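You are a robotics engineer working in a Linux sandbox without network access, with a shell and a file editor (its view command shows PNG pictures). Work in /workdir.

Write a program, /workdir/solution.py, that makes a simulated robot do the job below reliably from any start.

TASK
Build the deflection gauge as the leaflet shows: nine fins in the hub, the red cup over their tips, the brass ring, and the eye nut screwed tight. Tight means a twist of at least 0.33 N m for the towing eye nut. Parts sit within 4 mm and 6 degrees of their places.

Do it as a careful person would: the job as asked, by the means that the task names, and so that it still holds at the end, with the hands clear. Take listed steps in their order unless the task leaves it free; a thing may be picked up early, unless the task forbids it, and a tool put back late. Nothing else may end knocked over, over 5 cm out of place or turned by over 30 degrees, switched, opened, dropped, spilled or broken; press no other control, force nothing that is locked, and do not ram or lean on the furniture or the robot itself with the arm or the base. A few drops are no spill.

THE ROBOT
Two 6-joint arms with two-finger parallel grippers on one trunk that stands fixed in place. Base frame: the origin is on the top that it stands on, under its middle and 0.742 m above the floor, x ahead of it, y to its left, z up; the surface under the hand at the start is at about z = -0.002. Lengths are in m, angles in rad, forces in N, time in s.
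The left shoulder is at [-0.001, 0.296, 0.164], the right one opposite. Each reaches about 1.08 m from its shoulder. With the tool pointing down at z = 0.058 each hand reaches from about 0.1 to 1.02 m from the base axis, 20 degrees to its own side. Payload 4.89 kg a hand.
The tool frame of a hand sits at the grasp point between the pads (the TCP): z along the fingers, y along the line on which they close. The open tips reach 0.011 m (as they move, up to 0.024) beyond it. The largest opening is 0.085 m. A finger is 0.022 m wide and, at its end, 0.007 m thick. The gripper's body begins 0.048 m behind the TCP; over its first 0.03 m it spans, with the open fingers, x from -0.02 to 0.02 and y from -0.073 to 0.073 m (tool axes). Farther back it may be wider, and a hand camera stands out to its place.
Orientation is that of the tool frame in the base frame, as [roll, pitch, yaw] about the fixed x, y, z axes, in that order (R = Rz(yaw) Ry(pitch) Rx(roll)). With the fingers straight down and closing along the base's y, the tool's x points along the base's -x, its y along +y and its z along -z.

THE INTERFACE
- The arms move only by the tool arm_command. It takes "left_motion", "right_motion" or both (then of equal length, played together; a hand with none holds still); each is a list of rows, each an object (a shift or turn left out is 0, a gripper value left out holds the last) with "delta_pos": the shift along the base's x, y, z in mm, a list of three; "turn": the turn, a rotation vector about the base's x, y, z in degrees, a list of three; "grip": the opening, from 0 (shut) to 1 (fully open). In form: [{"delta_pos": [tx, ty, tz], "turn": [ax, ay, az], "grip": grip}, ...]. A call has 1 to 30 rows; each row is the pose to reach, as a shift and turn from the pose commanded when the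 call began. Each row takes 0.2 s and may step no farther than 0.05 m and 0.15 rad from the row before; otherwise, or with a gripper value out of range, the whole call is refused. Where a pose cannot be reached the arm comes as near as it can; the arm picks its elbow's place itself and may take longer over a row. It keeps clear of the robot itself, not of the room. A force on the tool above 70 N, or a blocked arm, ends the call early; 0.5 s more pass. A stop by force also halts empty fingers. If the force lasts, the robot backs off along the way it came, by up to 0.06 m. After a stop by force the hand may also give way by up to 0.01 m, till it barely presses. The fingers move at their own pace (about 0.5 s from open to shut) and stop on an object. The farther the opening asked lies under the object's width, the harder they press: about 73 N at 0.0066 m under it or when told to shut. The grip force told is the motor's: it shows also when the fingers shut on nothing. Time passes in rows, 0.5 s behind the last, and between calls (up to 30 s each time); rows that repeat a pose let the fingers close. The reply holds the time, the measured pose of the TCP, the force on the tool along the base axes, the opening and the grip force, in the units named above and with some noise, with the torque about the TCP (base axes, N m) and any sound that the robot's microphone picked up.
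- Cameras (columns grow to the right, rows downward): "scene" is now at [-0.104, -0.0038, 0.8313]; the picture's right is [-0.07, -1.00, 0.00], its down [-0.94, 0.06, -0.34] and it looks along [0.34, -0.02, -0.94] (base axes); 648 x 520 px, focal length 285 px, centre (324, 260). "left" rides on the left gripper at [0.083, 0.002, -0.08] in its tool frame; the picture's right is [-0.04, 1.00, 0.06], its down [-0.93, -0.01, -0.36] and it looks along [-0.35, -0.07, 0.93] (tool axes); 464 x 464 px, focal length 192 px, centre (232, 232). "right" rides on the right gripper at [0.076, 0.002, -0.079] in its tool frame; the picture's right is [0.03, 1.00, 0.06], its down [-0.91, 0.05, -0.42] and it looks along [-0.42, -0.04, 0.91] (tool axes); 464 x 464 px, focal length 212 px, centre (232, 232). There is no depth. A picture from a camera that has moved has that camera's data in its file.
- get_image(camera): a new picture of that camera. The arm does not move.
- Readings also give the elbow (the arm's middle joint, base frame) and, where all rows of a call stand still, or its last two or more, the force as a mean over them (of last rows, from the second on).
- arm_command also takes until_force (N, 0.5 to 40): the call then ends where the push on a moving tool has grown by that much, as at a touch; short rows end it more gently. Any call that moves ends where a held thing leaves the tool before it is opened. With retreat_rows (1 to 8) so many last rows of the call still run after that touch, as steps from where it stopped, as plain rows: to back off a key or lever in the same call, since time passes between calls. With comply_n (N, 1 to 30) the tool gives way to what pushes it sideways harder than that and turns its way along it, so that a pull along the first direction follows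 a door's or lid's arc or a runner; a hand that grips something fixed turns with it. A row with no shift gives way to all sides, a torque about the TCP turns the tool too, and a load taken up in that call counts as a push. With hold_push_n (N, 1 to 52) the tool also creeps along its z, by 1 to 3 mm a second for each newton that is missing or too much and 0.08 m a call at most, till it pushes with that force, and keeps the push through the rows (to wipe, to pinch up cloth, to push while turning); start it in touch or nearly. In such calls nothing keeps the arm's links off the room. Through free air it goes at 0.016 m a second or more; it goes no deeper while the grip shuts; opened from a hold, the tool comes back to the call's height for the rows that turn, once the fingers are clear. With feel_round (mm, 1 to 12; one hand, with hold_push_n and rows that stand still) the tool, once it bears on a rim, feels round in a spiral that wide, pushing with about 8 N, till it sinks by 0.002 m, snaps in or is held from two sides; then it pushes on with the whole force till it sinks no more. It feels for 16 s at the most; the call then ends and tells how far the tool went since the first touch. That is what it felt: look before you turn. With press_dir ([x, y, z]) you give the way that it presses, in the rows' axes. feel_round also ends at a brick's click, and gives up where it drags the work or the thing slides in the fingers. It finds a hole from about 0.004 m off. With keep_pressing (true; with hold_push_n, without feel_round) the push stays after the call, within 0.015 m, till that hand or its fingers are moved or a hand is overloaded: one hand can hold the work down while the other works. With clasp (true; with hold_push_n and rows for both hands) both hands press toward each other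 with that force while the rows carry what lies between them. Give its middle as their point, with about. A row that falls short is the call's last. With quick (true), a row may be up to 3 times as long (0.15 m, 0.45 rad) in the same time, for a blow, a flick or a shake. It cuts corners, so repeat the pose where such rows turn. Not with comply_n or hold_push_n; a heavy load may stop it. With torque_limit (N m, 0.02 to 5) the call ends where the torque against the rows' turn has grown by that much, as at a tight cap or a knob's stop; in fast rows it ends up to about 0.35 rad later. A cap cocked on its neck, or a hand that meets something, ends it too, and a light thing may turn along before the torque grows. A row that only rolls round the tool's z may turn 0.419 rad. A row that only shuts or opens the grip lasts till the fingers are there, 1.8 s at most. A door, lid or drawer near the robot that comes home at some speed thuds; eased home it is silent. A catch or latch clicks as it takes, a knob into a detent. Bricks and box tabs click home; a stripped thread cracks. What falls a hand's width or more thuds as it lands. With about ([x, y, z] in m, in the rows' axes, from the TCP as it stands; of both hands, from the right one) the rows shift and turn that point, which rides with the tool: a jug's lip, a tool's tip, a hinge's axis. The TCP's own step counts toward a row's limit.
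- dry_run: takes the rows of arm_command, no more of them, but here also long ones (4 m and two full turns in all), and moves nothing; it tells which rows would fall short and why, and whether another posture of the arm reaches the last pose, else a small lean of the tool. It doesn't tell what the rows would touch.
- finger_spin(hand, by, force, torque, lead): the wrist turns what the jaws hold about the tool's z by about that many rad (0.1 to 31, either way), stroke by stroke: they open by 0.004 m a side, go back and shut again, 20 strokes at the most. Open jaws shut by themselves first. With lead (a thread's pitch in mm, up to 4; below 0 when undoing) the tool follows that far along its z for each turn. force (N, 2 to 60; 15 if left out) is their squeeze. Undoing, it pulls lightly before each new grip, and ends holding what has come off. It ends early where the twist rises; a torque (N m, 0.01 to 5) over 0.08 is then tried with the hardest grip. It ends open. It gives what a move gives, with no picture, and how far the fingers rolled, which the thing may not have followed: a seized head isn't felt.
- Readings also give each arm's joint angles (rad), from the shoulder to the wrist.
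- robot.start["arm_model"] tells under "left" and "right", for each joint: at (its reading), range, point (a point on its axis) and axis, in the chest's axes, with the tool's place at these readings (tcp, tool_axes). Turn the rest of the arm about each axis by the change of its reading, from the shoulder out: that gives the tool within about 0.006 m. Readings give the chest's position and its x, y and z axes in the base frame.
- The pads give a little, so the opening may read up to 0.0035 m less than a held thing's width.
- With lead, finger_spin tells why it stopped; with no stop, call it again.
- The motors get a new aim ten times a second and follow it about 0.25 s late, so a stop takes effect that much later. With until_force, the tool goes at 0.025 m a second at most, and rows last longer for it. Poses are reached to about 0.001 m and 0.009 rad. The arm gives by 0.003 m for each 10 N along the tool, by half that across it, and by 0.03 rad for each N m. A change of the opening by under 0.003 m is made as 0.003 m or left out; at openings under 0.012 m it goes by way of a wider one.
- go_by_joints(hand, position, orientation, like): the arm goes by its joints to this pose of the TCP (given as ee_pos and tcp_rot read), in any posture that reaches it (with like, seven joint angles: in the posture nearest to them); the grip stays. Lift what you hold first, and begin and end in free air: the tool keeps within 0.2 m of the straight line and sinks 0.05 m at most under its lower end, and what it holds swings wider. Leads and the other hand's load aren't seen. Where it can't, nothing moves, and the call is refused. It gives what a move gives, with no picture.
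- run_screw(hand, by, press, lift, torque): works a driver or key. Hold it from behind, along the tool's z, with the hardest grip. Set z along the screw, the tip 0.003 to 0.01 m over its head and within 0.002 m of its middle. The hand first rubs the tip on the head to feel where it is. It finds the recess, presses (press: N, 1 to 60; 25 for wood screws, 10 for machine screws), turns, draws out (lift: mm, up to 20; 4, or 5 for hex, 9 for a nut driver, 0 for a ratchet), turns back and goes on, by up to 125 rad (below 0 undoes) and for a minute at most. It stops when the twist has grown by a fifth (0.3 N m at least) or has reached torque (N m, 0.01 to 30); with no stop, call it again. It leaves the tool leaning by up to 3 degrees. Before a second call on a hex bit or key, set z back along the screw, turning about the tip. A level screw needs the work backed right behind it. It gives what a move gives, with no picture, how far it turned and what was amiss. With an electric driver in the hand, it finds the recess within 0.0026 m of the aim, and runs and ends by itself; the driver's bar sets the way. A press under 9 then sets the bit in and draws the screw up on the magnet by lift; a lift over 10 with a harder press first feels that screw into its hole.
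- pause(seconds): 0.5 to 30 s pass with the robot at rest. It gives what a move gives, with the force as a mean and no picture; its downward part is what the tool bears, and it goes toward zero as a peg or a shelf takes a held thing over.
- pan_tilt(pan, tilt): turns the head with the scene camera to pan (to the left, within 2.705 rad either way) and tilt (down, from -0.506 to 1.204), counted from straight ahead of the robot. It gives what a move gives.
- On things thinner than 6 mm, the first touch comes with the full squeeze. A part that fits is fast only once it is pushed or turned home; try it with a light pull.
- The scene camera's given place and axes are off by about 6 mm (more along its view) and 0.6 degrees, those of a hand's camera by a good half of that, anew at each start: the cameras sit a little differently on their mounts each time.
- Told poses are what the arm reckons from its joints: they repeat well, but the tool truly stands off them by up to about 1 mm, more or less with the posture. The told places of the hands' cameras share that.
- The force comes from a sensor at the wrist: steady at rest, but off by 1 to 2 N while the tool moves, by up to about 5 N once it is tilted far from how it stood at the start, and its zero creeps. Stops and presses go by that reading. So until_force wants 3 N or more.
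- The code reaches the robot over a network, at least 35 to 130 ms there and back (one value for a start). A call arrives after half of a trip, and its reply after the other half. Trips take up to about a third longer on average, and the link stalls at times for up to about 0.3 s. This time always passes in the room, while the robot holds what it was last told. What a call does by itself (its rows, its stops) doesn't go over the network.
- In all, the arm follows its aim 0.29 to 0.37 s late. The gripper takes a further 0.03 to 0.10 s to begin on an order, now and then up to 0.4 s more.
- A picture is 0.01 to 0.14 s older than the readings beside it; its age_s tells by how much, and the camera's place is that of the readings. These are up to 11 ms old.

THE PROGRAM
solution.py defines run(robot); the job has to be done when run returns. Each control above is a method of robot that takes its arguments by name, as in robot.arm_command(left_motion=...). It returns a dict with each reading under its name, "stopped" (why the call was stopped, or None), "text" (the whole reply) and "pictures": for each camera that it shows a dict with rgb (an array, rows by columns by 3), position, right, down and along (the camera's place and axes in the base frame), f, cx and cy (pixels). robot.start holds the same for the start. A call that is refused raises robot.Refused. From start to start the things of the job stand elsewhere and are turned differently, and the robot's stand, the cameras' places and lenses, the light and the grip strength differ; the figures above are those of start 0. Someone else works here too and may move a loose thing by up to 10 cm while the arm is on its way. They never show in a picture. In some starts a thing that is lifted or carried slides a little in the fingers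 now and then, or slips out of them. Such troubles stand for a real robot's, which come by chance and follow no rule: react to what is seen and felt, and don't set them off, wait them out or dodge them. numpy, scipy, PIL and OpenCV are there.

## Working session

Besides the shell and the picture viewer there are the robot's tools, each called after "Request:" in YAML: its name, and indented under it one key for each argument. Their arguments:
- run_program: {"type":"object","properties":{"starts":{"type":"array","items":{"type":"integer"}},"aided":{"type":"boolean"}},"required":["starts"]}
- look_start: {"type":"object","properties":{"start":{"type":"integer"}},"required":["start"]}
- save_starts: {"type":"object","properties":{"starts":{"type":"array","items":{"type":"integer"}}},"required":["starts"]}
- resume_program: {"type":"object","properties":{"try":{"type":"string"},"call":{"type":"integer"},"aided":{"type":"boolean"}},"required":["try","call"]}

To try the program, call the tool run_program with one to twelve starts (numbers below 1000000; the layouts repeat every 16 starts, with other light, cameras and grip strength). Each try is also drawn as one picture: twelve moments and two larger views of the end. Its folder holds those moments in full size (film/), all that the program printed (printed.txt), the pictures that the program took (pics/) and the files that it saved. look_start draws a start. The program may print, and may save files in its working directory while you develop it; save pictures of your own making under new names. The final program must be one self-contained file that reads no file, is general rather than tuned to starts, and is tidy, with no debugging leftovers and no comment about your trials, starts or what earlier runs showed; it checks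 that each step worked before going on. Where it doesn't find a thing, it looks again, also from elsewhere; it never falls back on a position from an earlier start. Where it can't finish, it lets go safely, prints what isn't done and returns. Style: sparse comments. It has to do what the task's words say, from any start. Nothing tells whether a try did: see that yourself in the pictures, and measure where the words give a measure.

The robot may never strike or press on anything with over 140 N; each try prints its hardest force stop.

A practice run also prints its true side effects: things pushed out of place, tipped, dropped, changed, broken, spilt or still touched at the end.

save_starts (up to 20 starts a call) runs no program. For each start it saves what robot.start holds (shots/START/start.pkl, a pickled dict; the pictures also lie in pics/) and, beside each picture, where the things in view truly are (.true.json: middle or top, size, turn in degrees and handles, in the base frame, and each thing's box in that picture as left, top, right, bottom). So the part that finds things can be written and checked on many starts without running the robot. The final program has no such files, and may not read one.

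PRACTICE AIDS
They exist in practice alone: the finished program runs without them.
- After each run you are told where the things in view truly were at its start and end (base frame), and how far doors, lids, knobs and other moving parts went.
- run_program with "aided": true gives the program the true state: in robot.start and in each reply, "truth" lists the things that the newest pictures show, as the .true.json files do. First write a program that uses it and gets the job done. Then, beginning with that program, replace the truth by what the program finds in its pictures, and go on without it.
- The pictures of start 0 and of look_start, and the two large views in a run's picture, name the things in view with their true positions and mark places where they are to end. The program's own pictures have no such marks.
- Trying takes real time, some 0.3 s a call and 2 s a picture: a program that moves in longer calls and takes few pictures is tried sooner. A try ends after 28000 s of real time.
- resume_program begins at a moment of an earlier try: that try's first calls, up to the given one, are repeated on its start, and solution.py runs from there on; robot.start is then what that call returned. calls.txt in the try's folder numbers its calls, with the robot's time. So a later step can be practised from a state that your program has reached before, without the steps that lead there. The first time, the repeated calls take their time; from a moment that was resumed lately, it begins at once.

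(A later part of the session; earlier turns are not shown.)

```bash
cd /workdir && cat src/e_find.py
```

```text
# ---------------------------------------------------------------- finding things

BENCH_AREA = np.array([(-0.06, -0.52), (0.46, 0.52)])


class Level:
    """The edges that the views agree on in one level plane."""
    CELL = 0.002

    def __init__(self, views, z, area=BENCH_AREA):
        self.z, self.grid = z, level_grid(area[0] - 0.1, area[1] + 0.1, self.CELL, z)
        field, weights = np.zeros((*self.grid.shape[:2], 2), np.float32), 0.5
        for view in views:
            pixels, shown = view.open_to(self.grid)
            ranges = np.linalg.norm(view.eye - self.grid, axis=-1)
            weight = shown * np.clip(((view.eye[2] - z) / ranges - 0.35) / 0.4, 0, 1) * np.minimum(0.45 / ranges, 2)
            if weight.any():
                edges = edge_field(sample(view.rgb, pixels))
                grain = 2.5 * np.median(np.linalg.norm(edges[weight > 0], axis=-1)) + 0.005
                field += crests(edges, grain) * weight[..., None]
                weights = weights + weight[..., None]
        field /= weights
        self.field = cv2.GaussianBlur(field, (0, 0), 1) - cv2.GaussianBlur(field, (0, 0), 8)

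    def likely(self, shape, size, rests, count, allowed=True):
        """The poses, each a rest shifted along the bench, where the shape's edges at this level fit best."""
        maps = []
        for T in rests:
            points, tangents = shape.placed(pose(axes=T[:3, :3])).outline(Z * 100)
            points = points * size + T[:3, 3]
            keep = (np.abs(points[:, 2] - self.z) < 0.012) & (np.abs(tangents[:, 2]) < 0.8)
            cells = np.round(points[keep, :2] / self.CELL).astype(int)
            half = np.abs(cells).max()
            kernel = np.zeros((2 * half + 1, 2 * half + 1, 2), np.float32)
            np.add.at(kernel, (cells[:, 1] + half, cells[:, 0] + half), -doubled(tangents[keep]) / keep.sum())
            maps.append(sum(cv2.filter2D(self.field[..., k], -1, kernel[..., k], borderType=cv2.BORDER_CONSTANT)
                            for k in (0, 1)))
        return peaks(np.where(allowed, maps, -1), rests, self.grid, count)


class Volume:
    """The edges that the views agree on in the space over an area and a border around it."""

    def __init__(self, views, z, area, border, height, cell, blur, solids, blockers):
        self.cell, self.border, levels = cell, int(border / cell), []
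        self.grid = level_grid(area[0] - self.border * cell, area[1] + self.border * cell, cell, z)
        grids = [self.grid + Z * up for up in np.arange(0, height, cell)]
        for points, *seen in zip(grids, *(view.edge_forms(grids, blockers, blur) for view in views)):
            forms, shown = map(sum, zip(*seen))
            levels.append(forms * ((solid_distances(points, solids).min(-1) > 0.002) / (shown + 1))[..., None])
        self.forms, self.inner = np.array(levels, np.float32), (slice(self.border, -self.border),) * 2

    def votes(self, outline, size, T):
        """How well an outline fits when its pose is shifted to each point of the area."""
        cells = np.round(apply(T, outline.edges[:, 0] * size) / self.cell).astype(int) + (self.border, self.border, 0)
        rows, columns = self.grid[self.inner].shape[:2]
        return sum(self.forms[z, y:y + rows, x:x + columns] @ form
                   for (x, y, z), form in zip(cells, squares(np.float32(outline.edges[:, 1] @ T[:3, :3].T))))


def peaks(maps, rests, grid, count):
    which, best, found = np.argmax(maps, 0), np.max(maps, 0), []
    for _ in range(count):
        x, y = cv2.minMaxLoc(best)[3]
        found.append(shifted(rests[which[y, x]], grid[y, x] * (1, 1, 0)))
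        cv2.circle(best, (x, y), 14, -1, -1)
    return found


def spun(T, count, whole=2 * np.pi):
    return [flat_pose(0, 0, 0, whole * k / count) @ T for k in range(count)]


def nearest_views(views, point, count):
    """The views that show a point best."""
    nearby = point + np.vstack([np.eye(3), -np.eye(3)[:2]])[None] * 0.025
    worth = [view.open_to(nearby)[1].mean() / np.linalg.norm(view.eye - point) for view in views]
    return [views[k] for k in np.argsort(worth)[::-1][:count]]


def on_bench(T, shift, yaw, size=0.0):
    return Slack(pose(T[:3, 3]), (shift, shift, 0.0005), (0, 0, yaw), size)


def find_hub(views, bench):
    guesses = Level(views, bench + HUB_TOP * 0.96).likely(HUB, 0.96, spun(pose(Z * bench), 4, 2 * np.pi / FINS), 3)
    fits = [Fit(HUB, T, 0.96, on_bench(T, 0.002, 0.08, 0.06), nearest_views(views, T[:3, 3] + Z * 0.03, 8))
            for T in guesses]
    return max((fit.search().refine() for fit in fits), key=lambda fit: fit.score)


def faces_of(shape, T, size):
    return apply(T, shape.faces * size)


def in_slot(T, size, lean):
    return Slack(T @ pose(np.array([0.009, 0, 0.012]) * size), (0.001, 0.001, 0.0005), (lean, lean / 2, 0.03))


def fit_rack(views, T, size, slots):
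    """Fits of a rack and then of each fin in it, which may lean in its slot."""
    def fin_faces(T):
        return [faces_of(FIN.placed(seat), T, size) for seat in rack_seats(slots)]

    rack = Fit(rack_shape(slots), T, size, on_bench(T, 0.005, 0.04), views, np.vstack(fin_faces(T)))
    T = rack.search((4, 2, 1), 200).refine().T
    fits, faces = [rack], fin_faces(T) + [faces_of(rack.shape, T, size)]
    for k, seat in enumerate(rack_seats(slots)):
        foot = T @ grown(seat, size)
        fin = Fit(FIN, foot, size, in_slot(foot, size, 0.06), views, np.vstack(faces[:k] + faces[k + 1:]))
        fits.append(fin.search((2, 1), 200).refine((2.5, 1.5)))
    return fits


def find_racks(views, bench, size):
    """For each rack, the fits of the rack and of its fins."""
    seeds, racks = [], []
    ledge, foot = np.array([0.013, 0, 0.147]) * size, np.array([0.009, 0, 0.012]) * size
    rests = spun(pose((-ledge[0], 0, bench + 0.008)), 36)
    for T in Level(views, bench + 0.155 * size).likely(FIN, size, rests, 24):
        near = nearest_views(views, T[:3, 3] + Z * 0.08, 7)
        for G in (T, turned_about(T, apply(T, ledge), Z * np.pi)):
            slack = Slack(G @ pose(ledge), (0.006, 0.002, 0.0005), (0.05, 0.02, 0.12))
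            seeds.append(Fit(FIN, G, size, slack, near).search().refine((2.5, 1.5)))
    for seed in sorted(seeds, key=lambda fit: -fit.score)[:FINS + 3]:
        fins = [fit for rack in racks for fit in rack[1:]]
        if len(fins) < FINS and all(gap(seed.T, fin.T)[0] > 0.05 for fin in fins):
            upright = flat_pose(*apply(seed.T, foot)[:2], bench + 0.02 * size, yaw_of(seed.T)) @ pose(-foot)
            rack = max((fit_rack(seed.views, upright @ inverse(grown(seat, size)), size, slots)
                        for slots in (4, 5) for seat in rack_seats(slots)),
                       key=lambda fits: sum(fit.score - 0.22 for fit in fits))
            if np.median([fit.score for fit in rack]) > 0.3:
                racks.append(rack)
    return racks


def find_stray_fin(views, size, bench, area, solids, blockers):
    """Fits of a fin that rests on the bench or on a holder in any attitude, its middle within an area."""
    outline, found = strokes(FIN_CORNERS / MM, 12), []
    middle, volume = outline.edges[:, 0].mean(0), Volume(views, bench + 0.003, area, 0.09, 0.206, 0.004, 2, solids, blockers)
    for pitch in np.arange(-1.5, 1.55, 0.125):
        for roll in np.linspace(0, 2 * np.pi, 4 * int(1 + 5.9 * np.cos(pitch)), endpoint=False):
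            rest = pose(axes=turn(Y * (np.pi / 2 + pitch)) @ turn(Z * roll)) @ pose(-middle * size)
            for floor in (0, HUB_TOP * size)[:1 + (abs(pitch) > 0.9)]:
                rests = spun(shifted(rest, Z * (floor - apply(rest, FIN_CORNERS * size)[:, 2].min())), 52)
                maps = [volume.votes(outline, size, T) for T in rests]
                found.append((np.max(maps), shifted(peaks(maps, rests, volume.grid[volume.inner], 1)[0], Z * (bench + 0.002))))

    def fitted(T):
        return Fit(FIN, T, size, Slack(pose(apply(T, middle * size)), 0.002, 0.07), views, blockers).search().refine()

    fits = sorted((fitted(T) for _, T in sorted(found, key=first)[-20:]), key=lambda fit: -fit.score)
    lookalikes = [pose(Z * 0.16 * size, turn(X * np.pi)), pose(Z * 0.171 * size, turn(X * np.pi)), pose(Z * 0.014), pose(-Z * 0.014)]
    return fits + [fitted(fit.T @ T) for fit in fits[:4] for T in lookalikes]


def tints(view, points):
    """How red and how blue a grid of points looks, and which of them the view shows."""
    pixels, shown = view.open_to(points)
    return np.log(sample(view.rgb, pixels) + 8) @ np.array([(1, -0.5), (-1, -0.5), (0, 1)]), shown


def standing_out(fit, tint):
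    """How much more of a tint there is just inside a small thing's fitted outline than just outside."""
    faces, contrasts = faces_of(fit.shape, fit.T, fit.size), []
    middle, patch = (faces.min((0, 1)) + faces.max((0, 1))) / 2, level_grid((-0.045, -0.045), (0.045, 0.045), 0.002, 0)
    for view in fit.views:
        grid = middle + patch @ axes_from(view.T[:3, 0], middle - view.eye).T
        colours, shown = tints(view, grid)
        inside = np.float32(face_ranges(view.eye, unit(grid - view.eye).reshape(-1, 3), faces) < 9).reshape(shown.shape)
        sides = np.maximum(np.multiply.outer((1, -1), (inside - cv2.GaussianBlur(inside, (0, 0), 2)) * shown), 0)
        if sides.sum((1, 2)).min() > 5:
            contrasts.append(np.subtract(*(np.average(colours @ tint, weights=side) for side in sides)))
    return np.median(contrasts or [0.0])


def bare_bench(views, grid):
    """Where in a grid on the bench enough views show the colour of its wood."""
    middle, votes = np.all(np.abs(grid[..., :2] - (0.16, 0)) < (0.16, 0.33), -1), 0
    for hand in HANDS:
        tint, shown = map(np.array, zip(*(tints(view, grid) for view in views if view.hand == hand)))
        blue = tint[..., 1] - np.median(tint[shown & middle, 1])
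        votes = votes + (shown * ((np.abs(blue + 0.1) < 0.2) - 0.15)).sum(0)
    return np.float32(votes > 0)


def print_agrees(fit):
    """How well the views agree on the print of a fitted leaflet's pages."""
    up, along, _ = np.moveaxis(level_grid((0.08, 0.05), (0.93, 0.96), 0.012, 0), -1, 0)[..., None]
    page, alike, pairs = (PAGE[0] + up * (PAGE[1] - PAGE[0]) + along * (PAGE[3] - PAGE[0])) * MM * fit.size, 0, 3000
    for T in (fit.T, fit.T @ flat_pose(0, 0, 0, np.pi)):
        points, marks = apply(T, page), [0 * up[..., 0]]
        for view in fit.views:
            if unit(view.eye - points[0, 0]) @ T[:3, :3] @ (0.94, 0, 0.34) > 0.2:
                pixels, shown = view.open_to(points)
                image = sample(view.rgb[..., 1], pixels)
                marks.append(np.sign(cv2.blur(image, (2, 3)) - cv2.blur(image, (2, 15))) * shown)
        count = np.abs(marks).sum(0)
        alike, pairs = alike + (np.sum(marks, 0) ** 2 - count).sum(), pairs + (count ** 2 - count).sum()
    return alike / pairs


def find_leaflet(views, bench, solids):
    """The leaflet's stand, sought by the hole that it makes in the bench's colour and by its edges; else None."""
    def mean_over(image, T, half):
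        part = np.all(np.abs(apply(inverse(T), level_grid((-0.3, -0.3), (0.301, 0.301), 0.01, 0))[..., :2]) < half, -1)
        return cv2.filter2D(image, -1, part / part.sum())[volume.inner]

    volume = Volume(views, bench, np.array([(-0.3, -0.4), (0.6, 0.4)]), 0.28, 0.31, 0.01, 3, solids, Shape().faces)
    grid, rests, (deep, wide, _), holes = volume.grid[volume.inner], spun(np.eye(4), 90), PAGE[0] * MM, []
    taken = np.float32(solid_distances(volume.grid + Z * 0.01, solids).min(-1) < 0)
    bare = np.maximum(bare_bench(views, volume.grid), taken)
    for T in rests:
        ends = np.minimum(*(mean_over(bare, T @ pose(Y * way * (wide + 0.025)), (deep, 0.025)) for way in (-1, 1)))
        front = mean_over(bare, T @ pose(X * (deep + 0.025)), (0.025, wide))
        holes.append((ends + front) / 2 - mean_over(bare + 10 * taken, T, (deep, wide)))
    guesses = [(T @ pose(shift), 1.0) for T in peaks(holes, rests, grid, 3) for shift in (0 * Z, *spokes(6)[1:] * 0.025)]
    for size in (0.92, 0.99, 1.06):
        edges = [sum(np.sqrt(np.maximum(volume.votes(side, size, T), 0)) for side in PAGE_SIDES) for T in rests]
        guesses += [(T, size) for T in peaks(np.multiply(edges, np.greater(holes, -0.2)), rests, grid, 3)]
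    fits = [Fit(LEAFLET, shifted(T, Z * bench), size, Slack(T, (0.008, 0.02, 0), (0, 0, 0.05), 0.05), views)
            .search((8, 4, 4, 2, 1)).refine() for T, size in guesses]
    return max([(0.03, None)] + [((fit.score - 0.15) * print_agrees(fit), fit) for fit in fits], key=first)[1]
```

```bash
cd /workdir && cat src/f_things.py
```

```text
# ---------------------------------------------------------------- the things and how they can be held

Grasp = collections.namedtuple("Grasp", "T width opening cost seating", defaults=[True])


def pinch(tips, width, play, cost):
    """The grasp that brings the finger tips to a pose."""
    return Grasp(tips @ pose(-Z * finger_reach(width)), width, min(width + play, FULL_OPEN), cost)


def round_grasps(floor, width, pitches=(0, 0.3, -0.3, 0.6, -0.6)):
    """Grasps across an upright cylinder that keep the finger tips above a floor."""
    return [pinch(tool_down(Z * (floor + 0.005 * abs(pitch)), yaw, pitch) @ pose(-X * 0.006 * np.sign(pitch)),
                  width, 0.014, 1.5 * abs(pitch))
            for pitch in pitches for yaw in np.arange(24) * np.pi / 12]


def rim_grasps(height, width, pitches):
    """Grasps across a cylinder that come from its side."""
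    return [pinch(tool_down(Z * height, yaw, pitch * side) @ pose(Z * 0.008), width, 0.016, 0.5)
            for pitch in pitches for side in (-1, 1) for yaw in np.arange(12) * np.pi / 6]


def leaning_tips(yaws):
    """Leans and poses of the finger tips that have their lowest corner at the origin."""
    return [(abs(pitch), tool_down(0 * Z, yaw, pitch) @ pose(-X * 0.011 * np.sign(pitch)))
            for yaw in yaws for pitch in np.arange(-3, 4) * 0.3]


def slab(a, b, depth, half):
    """A block that lies to the left of the edge from a to b, both given as (x, z) in mm."""
    a, b = (np.array([x, 0, z]) * MM for x, z in (a, b))
    inward = np.cross(unit(b - a), Y)
    return block(pose((a + b + inward * depth * MM) / 2, axes_from(b - a, inward)),
                 (np.linalg.norm(b - a) / 2, half * MM, depth * MM / 2))


class Thing:
    name, shape, body, middle, tint, scatter = "", None, (), np.zeros(3), None, ()
    spans = ()  # where it can be pinched as it lies: middle, angle to its z axis and width

    def __init__(self, T, size):
        self.T, self.size, self.seat = T, size, None

    @property
    def centre(self):
        return apply(self.T, self.middle * self.size)

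    @property
    def faces(self):
        return faces_of(self.shape, self.T, self.size)

    @property
    def small(self):
        return self.tint is not None

    @property
    def upright(self):
        return self.T[2, 2] > 0.9

    def solids(self):
        return [(grown(frame, self.size) @ inverse(self.T), half * self.size, rim * self.size, is_round)
                for frame, half, rim, is_round in self.body]

    def balls(self, T):
        points = np.vstack([self.shape.edges[:, 0], self.shape.chords[:, 0]])
        points = points[np.unique(np.round(points / 0.014), axis=0, return_index=True)[1]]
        return np.column_stack([apply(T, points * self.size), np.full(len(points), 0.002)])

    def rests(self):
        """For each face that it may lie on: its pose on the bench, and how many headings look different."""
        return [(np.eye(4), 1)]

    def grasps(self):
        """Grasps, in its own frame, with which it can be put in its place."""
        return []

    def passing_grasps(self):
        """Grasps with which it can only be handed to the other hand."""
        return []

    def sliding_grasps(self, floor):
        """Grasps that only serve to slide it along the bench, the hand leaning as need be."""
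        heading = np.arctan2(self.T[1, 2], self.T[0, 2])
        return [pinch(inverse(self.T) @ shifted(T, (*apply(self.T, np.multiply(middle, self.size))[:2], floor)),
                      width * self.size, 0.012, lean)
                for middle, angle, width in self.spans if np.ptp(self.faces[..., 2]) < 0.035
                for lean, T in leaning_tips(heading + angle + np.array([0, np.pi]))]

    def pushes(self, floor, direction):
        """Stand-ins for grasps: the shut fingers just behind it, from where they can push it along the bench."""
        balls, pushes = hand_balls(0.0), []
        behind = np.append(self.centre[:2], floor) - np.outer(np.arange(0.12, 0, -0.003), direction)
        for lean, T in leaning_tips(np.arange(12) * np.pi / 6):
            push = pinch(T, 0.0, 0.0, 2 + lean)
            gaps = solid_distances(behind[:, None] + apply(push.T, balls[:, :3]), self.solids()) - balls[:, 3:]
            pushes.append(push._replace(T=inverse(self.T) @ shifted(push.T, behind[np.argmax(gaps.min((1, 2)) < 0.006)])))
        return pushes


class Leaflet(Thing):
    name, shape = "leaflet", LEAFLET
    body = slab((97.5, 0), (0, 269), 8, 215), slab((0, 269), (-97.5, 0), 8, 215), slab((-50, 0), (50, 0), 130, 215)

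    def surroundings(self):
        """The wall behind it, and the back of the bench to its sides, where other things are kept."""
        T = flat_pose(*self.T[:3, 3], yaw_of(self.T) + np.pi * (self.T[:2, 0] @ self.T[:2, 3] < 0))
        solids = [block(T @ pose((0.46, 0, 0.5)), (0.3, 2, 1))]
        solids += [block(T @ pose((0.14, y, 0)), (0.2, 0.3, 0.11)) for y in (-0.63, 0.63)]
        return [solid for solid in solids if solid_distances(SHOULDER * [(1, 1, 0), (1, -1, 0)], [solid]).min() > 0.1]


class Rack(Thing):
    name, middle = "rack", Z * HUB_TOP

    def __init__(self, T, size, slots):
        super().__init__(T, size)
        self.shape, self.slots = rack_shape(slots), [grown(seat, size) for seat in rack_seats(slots)]
        half = self.shape.faces[..., 1].max() / MM
        self.body = slab((-36, 0), (36, 0), 8, half), slab((-28, 0), (22.2, 0), 33, half)

    def rests(self):
        return [(np.eye(4), 72)]


class Hub(Thing):
    name, shape, middle, scatter = "hub", HUB, Z * HUB_TOP, [(0.22, 0.18)]
    body = drum(0, 0, 0, HUB_TOP, HUB_RADIUS), drum(0, 0, 0, 0.194, 0.0102), drum(0, 0, 0, STUD_TOP, 0.0055)

    def rests(self):
        return [(np.eye(4), 36)]

    def grasps(self):
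        by_stud = [grasp._replace(cost=2) for grasp in round_grasps(NUT_SEAT * self.size + 0.002, 0.011 * self.size, [0])]
        return round_grasps(0.171 * self.size, 0.0204 * self.size, (0, 0.3, -0.3)) + by_stud


class Fin(Thing):
    name, shape, middle = "fin", FIN, np.array([0.028, 0, 0.085])
    scatter = (0.19, 0.06), (0.18, 0.12), (0.17, 0.18)
    spans = ((0.03, 0, 0.07), 0, 0.06), ((0.03, 0, 0.102), 0, 0.06), ((0.00925, 0, 0.008), 0, 0.0185)
    body = (slab((0, 160), (0, 0), 8.1, 2.5), slab((0, 147), (0, 24), 28, 2.5), slab((60, 45), (60, 112), 35, 2.5),
            slab((60, 112), (27, 147), 24, 2.5))

    def face_grasps(self, x, z, leans, cost=0.0):
        return [pinch(tool_down(np.array([x, 0, z]) * self.size, yaw, lean * np.cos(yaw)) @ pose(Z * 0.018),
                      0.005 * self.size, 0.011, cost + 2 * abs(lean - leans[0]) + yaw / 2)
                for lean in leans for yaw in (0, np.pi)]

    def grasps(self):
        return self.face_grasps(0.034, 0.129, (0.1, 0.2, 0.45, 0.75)) + self.face_grasps(0.04, 0.13, (0, -0.15, -0.3), 0.5)

    def steadying_grasps(self):
        return self.face_grasps(0.054, 0.098, (1.0, 0.8, 1.2))

    def passing_grasps(self):
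        across = [pose(np.array([0.03, 0, z]) * self.size, axes_from(Z * end, Y * side)) @ pose(Z * 0.0012)
                  for z in (0.072, 0.1) for end in (-1, 1) for side in (-1, 1)]
        return ([pinch(T, 0.06 * self.size, 0.014, 0) for T in across] + self.face_grasps(0.04, 0.08, (1.6, 1.2, 2.0))
                + [grasp for z in (0.06, 0.085) for grasp in self.face_grasps(0.0, z, (-1.6, -1.3, -1.9, -0.9, -2.3))])


class Cup(Thing):
    name, shape, middle, tint = "red cup", CUP, Z * 0.014, (0.3, 0.0)
    body = drum(0, 0, 0, 0.016, 0.0303), drum(0, 0, 0, 0.0305, 0.0177)
    OVER = pose(Z * 0.0305, turn(X * np.pi))

    def rests(self):
        return [(np.eye(4), 1), (self.OVER, 1), (pose((-0.011, 0, 0.0326), turn(Y * 2.223)), 12),
                (pose((-0.014, 0, 0.0303), turn(Y * np.pi / 2)), 12)]

    def grasps(self):
        return round_grasps(0.018 * self.size + 0.002, 0.0354 * self.size)

    def passing_grasps(self):
        over, width = grown(self.OVER, self.size), 0.0606 * self.size
        return ([grasp._replace(T=over @ grasp.T) for grasp in round_grasps(0.019 * self.size, width)]
                + rim_grasps(0.005 * self.size, width, (1.57, 2.1)))


class Ring(Thing):
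    name, shape, middle, tint = "brass ring", RING, Z * 0.005, (0.0, -0.3)
    body = [drum(0, 0, 0, 0.01, 0.0186)]

    def rests(self):
        return [(np.eye(4), 1), (pose((-0.005, 0, 0.0186), turn(Y * np.pi / 2)), 11)]

    def grasps(self):
        return round_grasps(0.002, 0.0372 * self.size)

    def passing_grasps(self):
        return rim_grasps(0.003 * self.size, 0.0372 * self.size, (1.57, 1.2, 1.95))


class Nut(Thing):
    name, shape, middle, tint = "eye nut", NUT, Z * 0.0371, (0.0, 1.0)
    spans = [(Z * 0.006, 0, 0.0288), (Z * 0.03, np.pi / 2, 0.0598)] + [(Z * 0.0371, k / 2, 0.0449) for k in (-1, 0, 1)]
    body = drum(0, 0, 0, 0.02, 0.0144), block(pose(Z * 0.037), (0.0051, 0.022, 0.022))

    def rests(self):
        return [(pose((-0.0362, 0, 0.0178), turn(Y * 1.792) @ turn(Z * np.pi)), 12), (np.eye(4), 12)]

    def grasps(self):
        return [pinch(tool_down(Z * (0.0207 * self.size + 0.002), yaw), 0.0102 * self.size, 0.02, 0)
                for yaw in (-np.pi / 2, np.pi / 2)]

    def passing_grasps(self):
        collar = pose(Z * (0.0155 * self.size - 0.011))
        return [pinch(collar @ pose(axes=turn(Z * (side + roll)) @ turn(Y * lean) @ axes_from(Z * end, -X)) @ pose(Z * 0.006),
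                      0.0288 * self.size, 0.014, abs(roll) + abs(lean) + 0.2 * end)
                for side in (0, np.pi) for roll in (0, 0.25, -0.25) for lean in (0, 0.3, 0.6, -0.2) for end in (-1, 1)]


def worth_of(fit, thing):
    colour = standing_out(fit, thing.tint) if thing.small else 0.0
    return fit.score * min(1.0, fit.count / (35 + 15 * len(fit.views))) + colour


def find_loose(thing, shape, views, bench, area, solids, blockers):
    """The likeliest poses, with their worth, in which a thing may rest within an area."""
    size, middle, fits = thing.size, thing.middle * thing.size, []
    if isinstance(thing, Fin):
        return [(worth_of(fit, thing) - 0.08, fit.T) for fit in find_stray_fin(views, size, bench, area, solids, blockers)]
    for floor, (rest, headings) in itertools.product((0, HUB_TOP * size)[:1 + thing.small], thing.rests()):
        rest = shifted(grown(rest, size), Z * (bench + floor))
        level = Level(views, apply(rest, middle)[2], area)
        free, under = (solid_distances(level.grid + Z * (z - level.z), solids).min(-1) for z in (level.z, bench + floor))
        for T in level.likely(shape, size, spun(rest, headings), 2 if floor else 7, (free > 0.002) & (under * floor < 1e-4)):
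            centre = apply(T, middle)
            near, slack = nearest_views(views, centre, 6), on_bench(pose(centre), 0.002, 0.15)
            turned = [Fit(shape, turned_about(T, centre, Z * yaw), size, slack, near, blockers)
                      for yaw in np.linspace(0, 2 * np.pi, min(headings, 12), endpoint=False)]
            fits += sorted(turned, key=lambda fit: fit.search((2, 2, 1), 150).refine((2.5, 1.5)).score)[-3:]
    found = sorted(((worth_of(fit, thing), fit) for fit in fits), key=first)
    for _, fit in found[-6:] * thing.small:  # it may lean on something
        fit = Fit(shape, fit.T, size, Slack(pose(apply(fit.T, middle)), 0.004, 0.3), fit.views, blockers).search().refine()
        found.append((worth_of(fit, thing) - 0.1, fit))
    return [(worth, fit.T) for worth, fit in found]
```

```bash
cd /workdir && cat src/h_cell.py
```

```text
# ---------------------------------------------------------------- what is where

POSSIBLE, LIKELY, SURE = 0.28, 0.4, 0.5
SEARCH_SPOTS = (0.05, 0.12), (0.05, 0.3), (0.27, 0.12), (0.29, 0.36), (0.25, 0.6), (0.5, 0.3)


def around(point, reach):
    return point[:2] + [[-reach], [reach]]


def lookout(hand, q1, out, target, roll):
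    """A posture with the given first joint whose camera looks from high up toward a target."""
    ahead, side = np.array([np.cos(q1), np.sin(q1), 0]), np.array([-np.sin(q1), np.cos(q1), 0])
    wrist = (SHOULDER * (1, 1, 0) + SIDE_STEP * side + out * ahead + (HIGH + HAND) * Z) * MIRROR[hand]
    lean = np.cross(-Z, unit(target - wrist))
    z = turn(unit(lean) * min(np.arcsin(np.linalg.norm(lean)), 0.6)) @ -Z
    q = joints_for(hand, pose((*(wrist + HAND * z)[:2], HIGH), axes_from(-ahead * MIRROR[hand], z)))
    return None if q is None else np.append(q[:5], roll)


class Cell:
    """The robot and what it knows of the bench."""

    def __init__(self, robot):
        self.robot, self.now, self.rng = robot, robot.start, np.random.default_rng(0)
        self.arms = {hand: Arm(self, hand) for hand in HANDS}
        self.bench, self.bounds, self.things, self.missing = -0.005, BOUNDS, [], {}
        self.hub, self.fins, self.cup, self.ring, self.nut = None, [], None, None, None
        self.hub_place = np.zeros(3)

    def solids(self, skip=()):
        return [solid for thing in self.things if thing not in skip for solid in thing.solids()]

    def room(self, skip=()):
        """The bench, the things on it, and the space in which a missing thing may well be."""
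        unknown = [drum(x, y, 0, high, radius) for thing, (x, y, _) in self.missing.items() for high, radius in thing.scatter]
        return [block(pose(Z * (self.bench - 0.05)), (2, 2, 0.05))] + self.bounds + unknown + self.solids(skip)

    def seated(self):
        return [thing for thing in self.things if thing.seat is not None]

    def racks(self):
        return [thing for thing in self.things if isinstance(thing, Rack)]

    def fins_at(self, T):
        return [fin for fin in self.fins if fin in self.things and not self.holder(fin) and gap(T, fin.T)[0] < 0.012]

    def group(self, thing):
        """A thing and the parts that sit on it."""
        if isinstance(thing, Rack):
            return [thing] + [fin for slot in thing.slots for fin in self.fins_at(thing.T @ slot)]
        return [thing] + (self.seated() if thing is self.hub else [])

    def whole_shape(self, thing):
        return sum((part.shape.placed(grown(inverse(thing.T) @ part.T, 1 / thing.size)) for part in self.group(thing)), Shape())

    def free_arms(self):
        return [arm for arm in self.arms.values() if not arm.load]

    def holder(self, thing):
        return next((arm for arm in self.arms.values() if arm.load is thing), None)

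    def seats(self, part):
        """Poses on the hub where the part may go next, each with a cost."""
        if not isinstance(part, Fin):
            height = {self.cup: CUP_SEAT, self.ring: RING_SEAT, self.nut: NUT_SEAT}[part]
            return [(0.0, T) for T in spun(pose(Z * height * part.size), 16)]
        slots = [grown(seat, part.size) for seat in HUB_SEATS]
        filled = [any(fin.seat is not None and np.allclose(fin.seat, T) for fin in self.fins) for T in slots]
        return [(0.0 if filled[k - 1] or not any(filled) else 3.0 if filled[(k + 1) % FINS] else 6.0, slots[k])
                for k in range(FINS) if not filled[k]]

    def fold(self):
        """Lifts both hands high and draws them in, without sweeping the shoulders over the bench."""
        for arm in self.arms.values():
            arm.shift(Z * max(0.0, HIGH - arm.tool[2, 3]), 0.03, opening=0.016)
        for arm in self.arms.values():
            q, usual = arm.joints, joints_for(arm.hand, arm.tool)
            folded = np.array([q[0], -0.6, 2.0, 1.4, np.pi / 2, np.clip(q[5], -2.9, 2.9)])
            if usual is not None and np.abs(usual - q).max() < 0.1 and q[0] < 1.1:
                arm.follow(eased(arm.hand, q, folded))
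                continue
            for folded[0] in (q[0], min(q[0], 1.0)):
                T = tool_at(arm.hand, folded)
                self.now = self.robot.go_by_joints(
                    hand=arm.hand, position=T[:3, 3].tolist(), like=np.insert(folded, 2, 0).tolist(),
                    orientation=Rotation.from_matrix(T[:3, :3]).as_euler("xyz").tolist())

    def look_round(self, arm):
        views, q1 = [], arm.joints[0]
        rolls = np.linspace(2.6, -2.6, 7) * (1 if arm.joints[5] > 0 else -1)
        for roll, out, y in zip(rolls, (0.25, 0.5, 0.25, 0.38, 0.25, 0.5, 0.25), (-0.25, -0.25, 0, 0.25, -0.3, 0, 0.2)):
            for more in (0, 0.04, -0.05, 0.08, -0.1):
                q = lookout(arm.hand, q1, out + more, (0.17, y, 0) * MIRROR[arm.hand], roll)
                if q is not None and abs(q[1]) < 0.7 and arm.space().leeway(np.linspace(arm.joints, q, 20)) > 0.015:
                    calls = eased(arm.hand, arm.joints, q)
                    arm.follow(calls[:-1] + [calls[-1] + calls[-1][-1:]])
                    views.append(arm.picture())
                    break
        return views

    def survey(self):
        self.fold()
        views, self.things = [], []
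        for least_q1 in (-np.pi, 0.3, 0.9):
            heights = []
            for arm in self.arms.values():
                if arm.joints[0] < least_q1:
                    arm.travel(np.array([least_q1, -0.5, 1.9, 1.4, np.pi / 2, arm.joints[5]]))
                views += self.look_round(arm)
                heights.append(calibrate([view for view in views if view.hand == arm.hand], self.bench))
            self.bench = np.average([z for z, _ in heights], weights=[matches + 1 for _, matches in heights])
            hub = find_hub(views, self.bench)
            size = hub.size if hub.score > 0.35 else 0.96
            racks = find_racks(views, self.bench, size)
            self.hub, self.fins = Hub(hub.T, size), [Fin(fit.T, size) for rack in racks for fit in rack[1:]]
            self.things = [Rack(rack[0].T, size, len(rack) - 1) for rack in racks] + self.fins
            self.things += [self.hub] * int(hub.score > 0.35)
            leaflet = find_leaflet(views, self.bench, self.solids() + FIXED)
            if leaflet:
                self.things.append(Leaflet(leaflet.T, leaflet.size))
                self.bounds = BOUNDS + self.things[-1].surroundings()
            if self.hub in self.things and len(self.fins) >= FINS and (leaflet or least_q1 > 0):
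                break
        else:
            raise Mishap("the hub or some of the fins are nowhere to be seen")
        self.cup, self.ring, self.nut = (kind(pose((0.1, 0, self.bench)), size) for kind in (Cup, Ring, Nut))
        self.missing = {part: part.centre for part in (self.cup, self.ring, self.nut)
                        if not self.adopt(part, *self.find(part, views, BENCH_AREA))}

    def look_about(self, point, radius, count, distances, skip, facing=Z):
        """Views from several sides of what lies around a point."""
        def merit(back):
            novelty = min([0.8] + [np.linalg.norm(back - unit(view.eye - point)) for view in views])
            return novelty * (back[2] > 0.7 and abs(back @ facing) > 0.45)

        views = []
        for _ in range(count):
            arms = sorted(self.arms.values(), key=lambda arm: (bool(arm.load), np.linalg.norm(arm.tool[:3, 3] - point)))
            views += itertools.islice(filter(None, (arm.look(point, radius, distances, merit, skip) for arm in arms)), 1)
        return views

    def find(self, thing, views, area):
        """Seeks a thing in the free slots, then on the bench; gives the worth and the pose of the best fit."""
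        group, size = self.group(thing), thing.size
        blockers, solids = self.blockers(group), self.solids(group) + FIXED
        fits = [Fit(thing.shape, T, size, in_slot(T, size, 0.08), views, blockers).search().refine()
                for T, _ in self.berths(thing)]
        found = [(0.0, None)] + [(worth_of(fit, thing), fit.T) for fit in fits]
        if max(map(first, found)) < SURE:
            found += find_loose(thing, self.whole_shape(thing), views, self.bench, area, solids, blockers)
        return max(found, key=first)

    def adopt(self, thing, worth, T, least=LIKELY):
        """Takes a thing to be in a pose if the fit is worth enough, and tells whether it is."""
        if worth >= least:
            self.put(thing, T)
            thing.seat = next((seat for G, seat in self.berths(thing) if np.all(np.less(gap(G, T), (0.003, 0.07)))), None)
            self.things += [thing] * (thing not in self.things)
        return worth >= least

    def berths(self, thing):
        """Poses off the bench into which a thing may have fallen, each with its seat if that is on the hub."""
        if isinstance(thing, Fin):
            slots = [rack.T @ slot for rack in self.racks() for slot in rack.slots]
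            slots = [T for T in slots if self.fins_at(T) in ([], [thing])]
            return [(T, None) for T in slots] + [(self.hub.T @ seat, seat) for _, seat in self.seats(thing)]
        return [(self.hub.T @ seat, seat) for _, seat in self.seats(thing)[:1]] if thing in (self.cup, self.ring) else []

    def review(self, views):
        """Follows racks that the views show to have been shifted."""
        for rack in self.racks():
            shape, blockers = self.whole_shape(rack), self.blockers(self.group(rack))
            fit = Fit(shape, rack.T, rack.size, on_bench(rack.T, 0.004, 0.04), views, blockers).search().refine()
            if fit.count > 150 and fit.score > 0.35:
                self.put(rack, fit.T)
            elif fit.count > 150:
                self.adopt(rack, *self.find(rack, views, around(rack.centre, 0.15)))

    def examine(self, thing, views):
        """A closer look at where a thing seems to be; gives what find gives."""
        facing, radius = (thing.T[:3, 1], 0.04) if isinstance(thing, Fin) else (Z, 0.02)
        try:
            close = self.look_about(thing.centre, radius, 2, (0.18, 0.24, 0.32, 0.4), self.group(thing), facing)
        finally:
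            self.things.remove(thing)
            thing.seat = None
        return self.find(thing, close + nearest_views(views, thing.centre, 3 - len(close)), around(thing.centre, 0.03))

    def search(self, thing):
        """Looks for a thing where it was last, then all over the bench."""
        for arm in self.arms.values():
            arm.rise()
        last, views, best = np.append(self.missing[thing][:2], self.bench + 0.03), [], (0.0, None)
        spots = [np.array([x, y * side, last[2]]) for x, y in SEARCH_SPOTS for side in (-1, 1)]
        for spot in [last] + sorted(spots, key=lambda spot: np.linalg.norm(spot - last)):
            fresh = self.look_about(spot, 0.07, 3 if spot is last else 2, (0.26, 0.33, 0.4), self.group(thing))
            if fresh:
                views = nearest_views(views, spot, 2) + fresh
                self.review(views)
                if self.adopt(thing, *self.find(thing, views, around(spot, 0.14)), POSSIBLE):
                    best = max(best, self.examine(thing, views), key=first)
                if best[0] >= SURE:
                    break
        if not self.adopt(thing, *best):
            raise Mishap(f"the {thing.name} is nowhere to be seen")
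        del self.missing[thing]

    def put(self, thing, T):
        change = T @ inverse(thing.T)
        for part in self.group(thing):
            part.T = change @ part.T if part.seat is None else T @ part.seat
        thing.T = T

    def blockers(self, skip):
        return np.vstack([thing.faces for thing in self.things if thing not in skip])

    def sight(self, thing, view):
        """Brings a thing's pose up to date from one close view; tells whether the thing is there."""
        if self.holder(thing):
            slack = Slack(pose(thing.centre), 0.0015, 0.03)
        elif isinstance(thing, Fin) and thing.upright:
            slack = in_slot(thing.T, thing.size, 0.02)
        else:
            slack = on_bench(pose(thing.centre), 0.003, 0.08)
        fit = Fit(self.whole_shape(thing), thing.T, thing.size, slack, [view], self.blockers(self.group(thing)))
        if worth_of(fit.search((4, 2, 1)).refine(), thing) < 0.3:
            return False
        self.put(thing, fit.T)
        if thing is self.hub:  # the fins have play, so only the hub's own edges tell its exact place
            fit = Fit(HUB_BASE, thing.T, thing.size, on_bench(thing.T, 0.001, 0.02), [view], self.blockers([thing]))
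            self.put(thing, fit.refine((2.5, 1.5)).T)
        return True

    def lose(self, thing, how="is no longer where it was"):
        thing.seat = None
        self.things.remove(thing)
        self.missing[thing] = thing.centre
        raise Mishap(f"the {thing.name} {how}")
```

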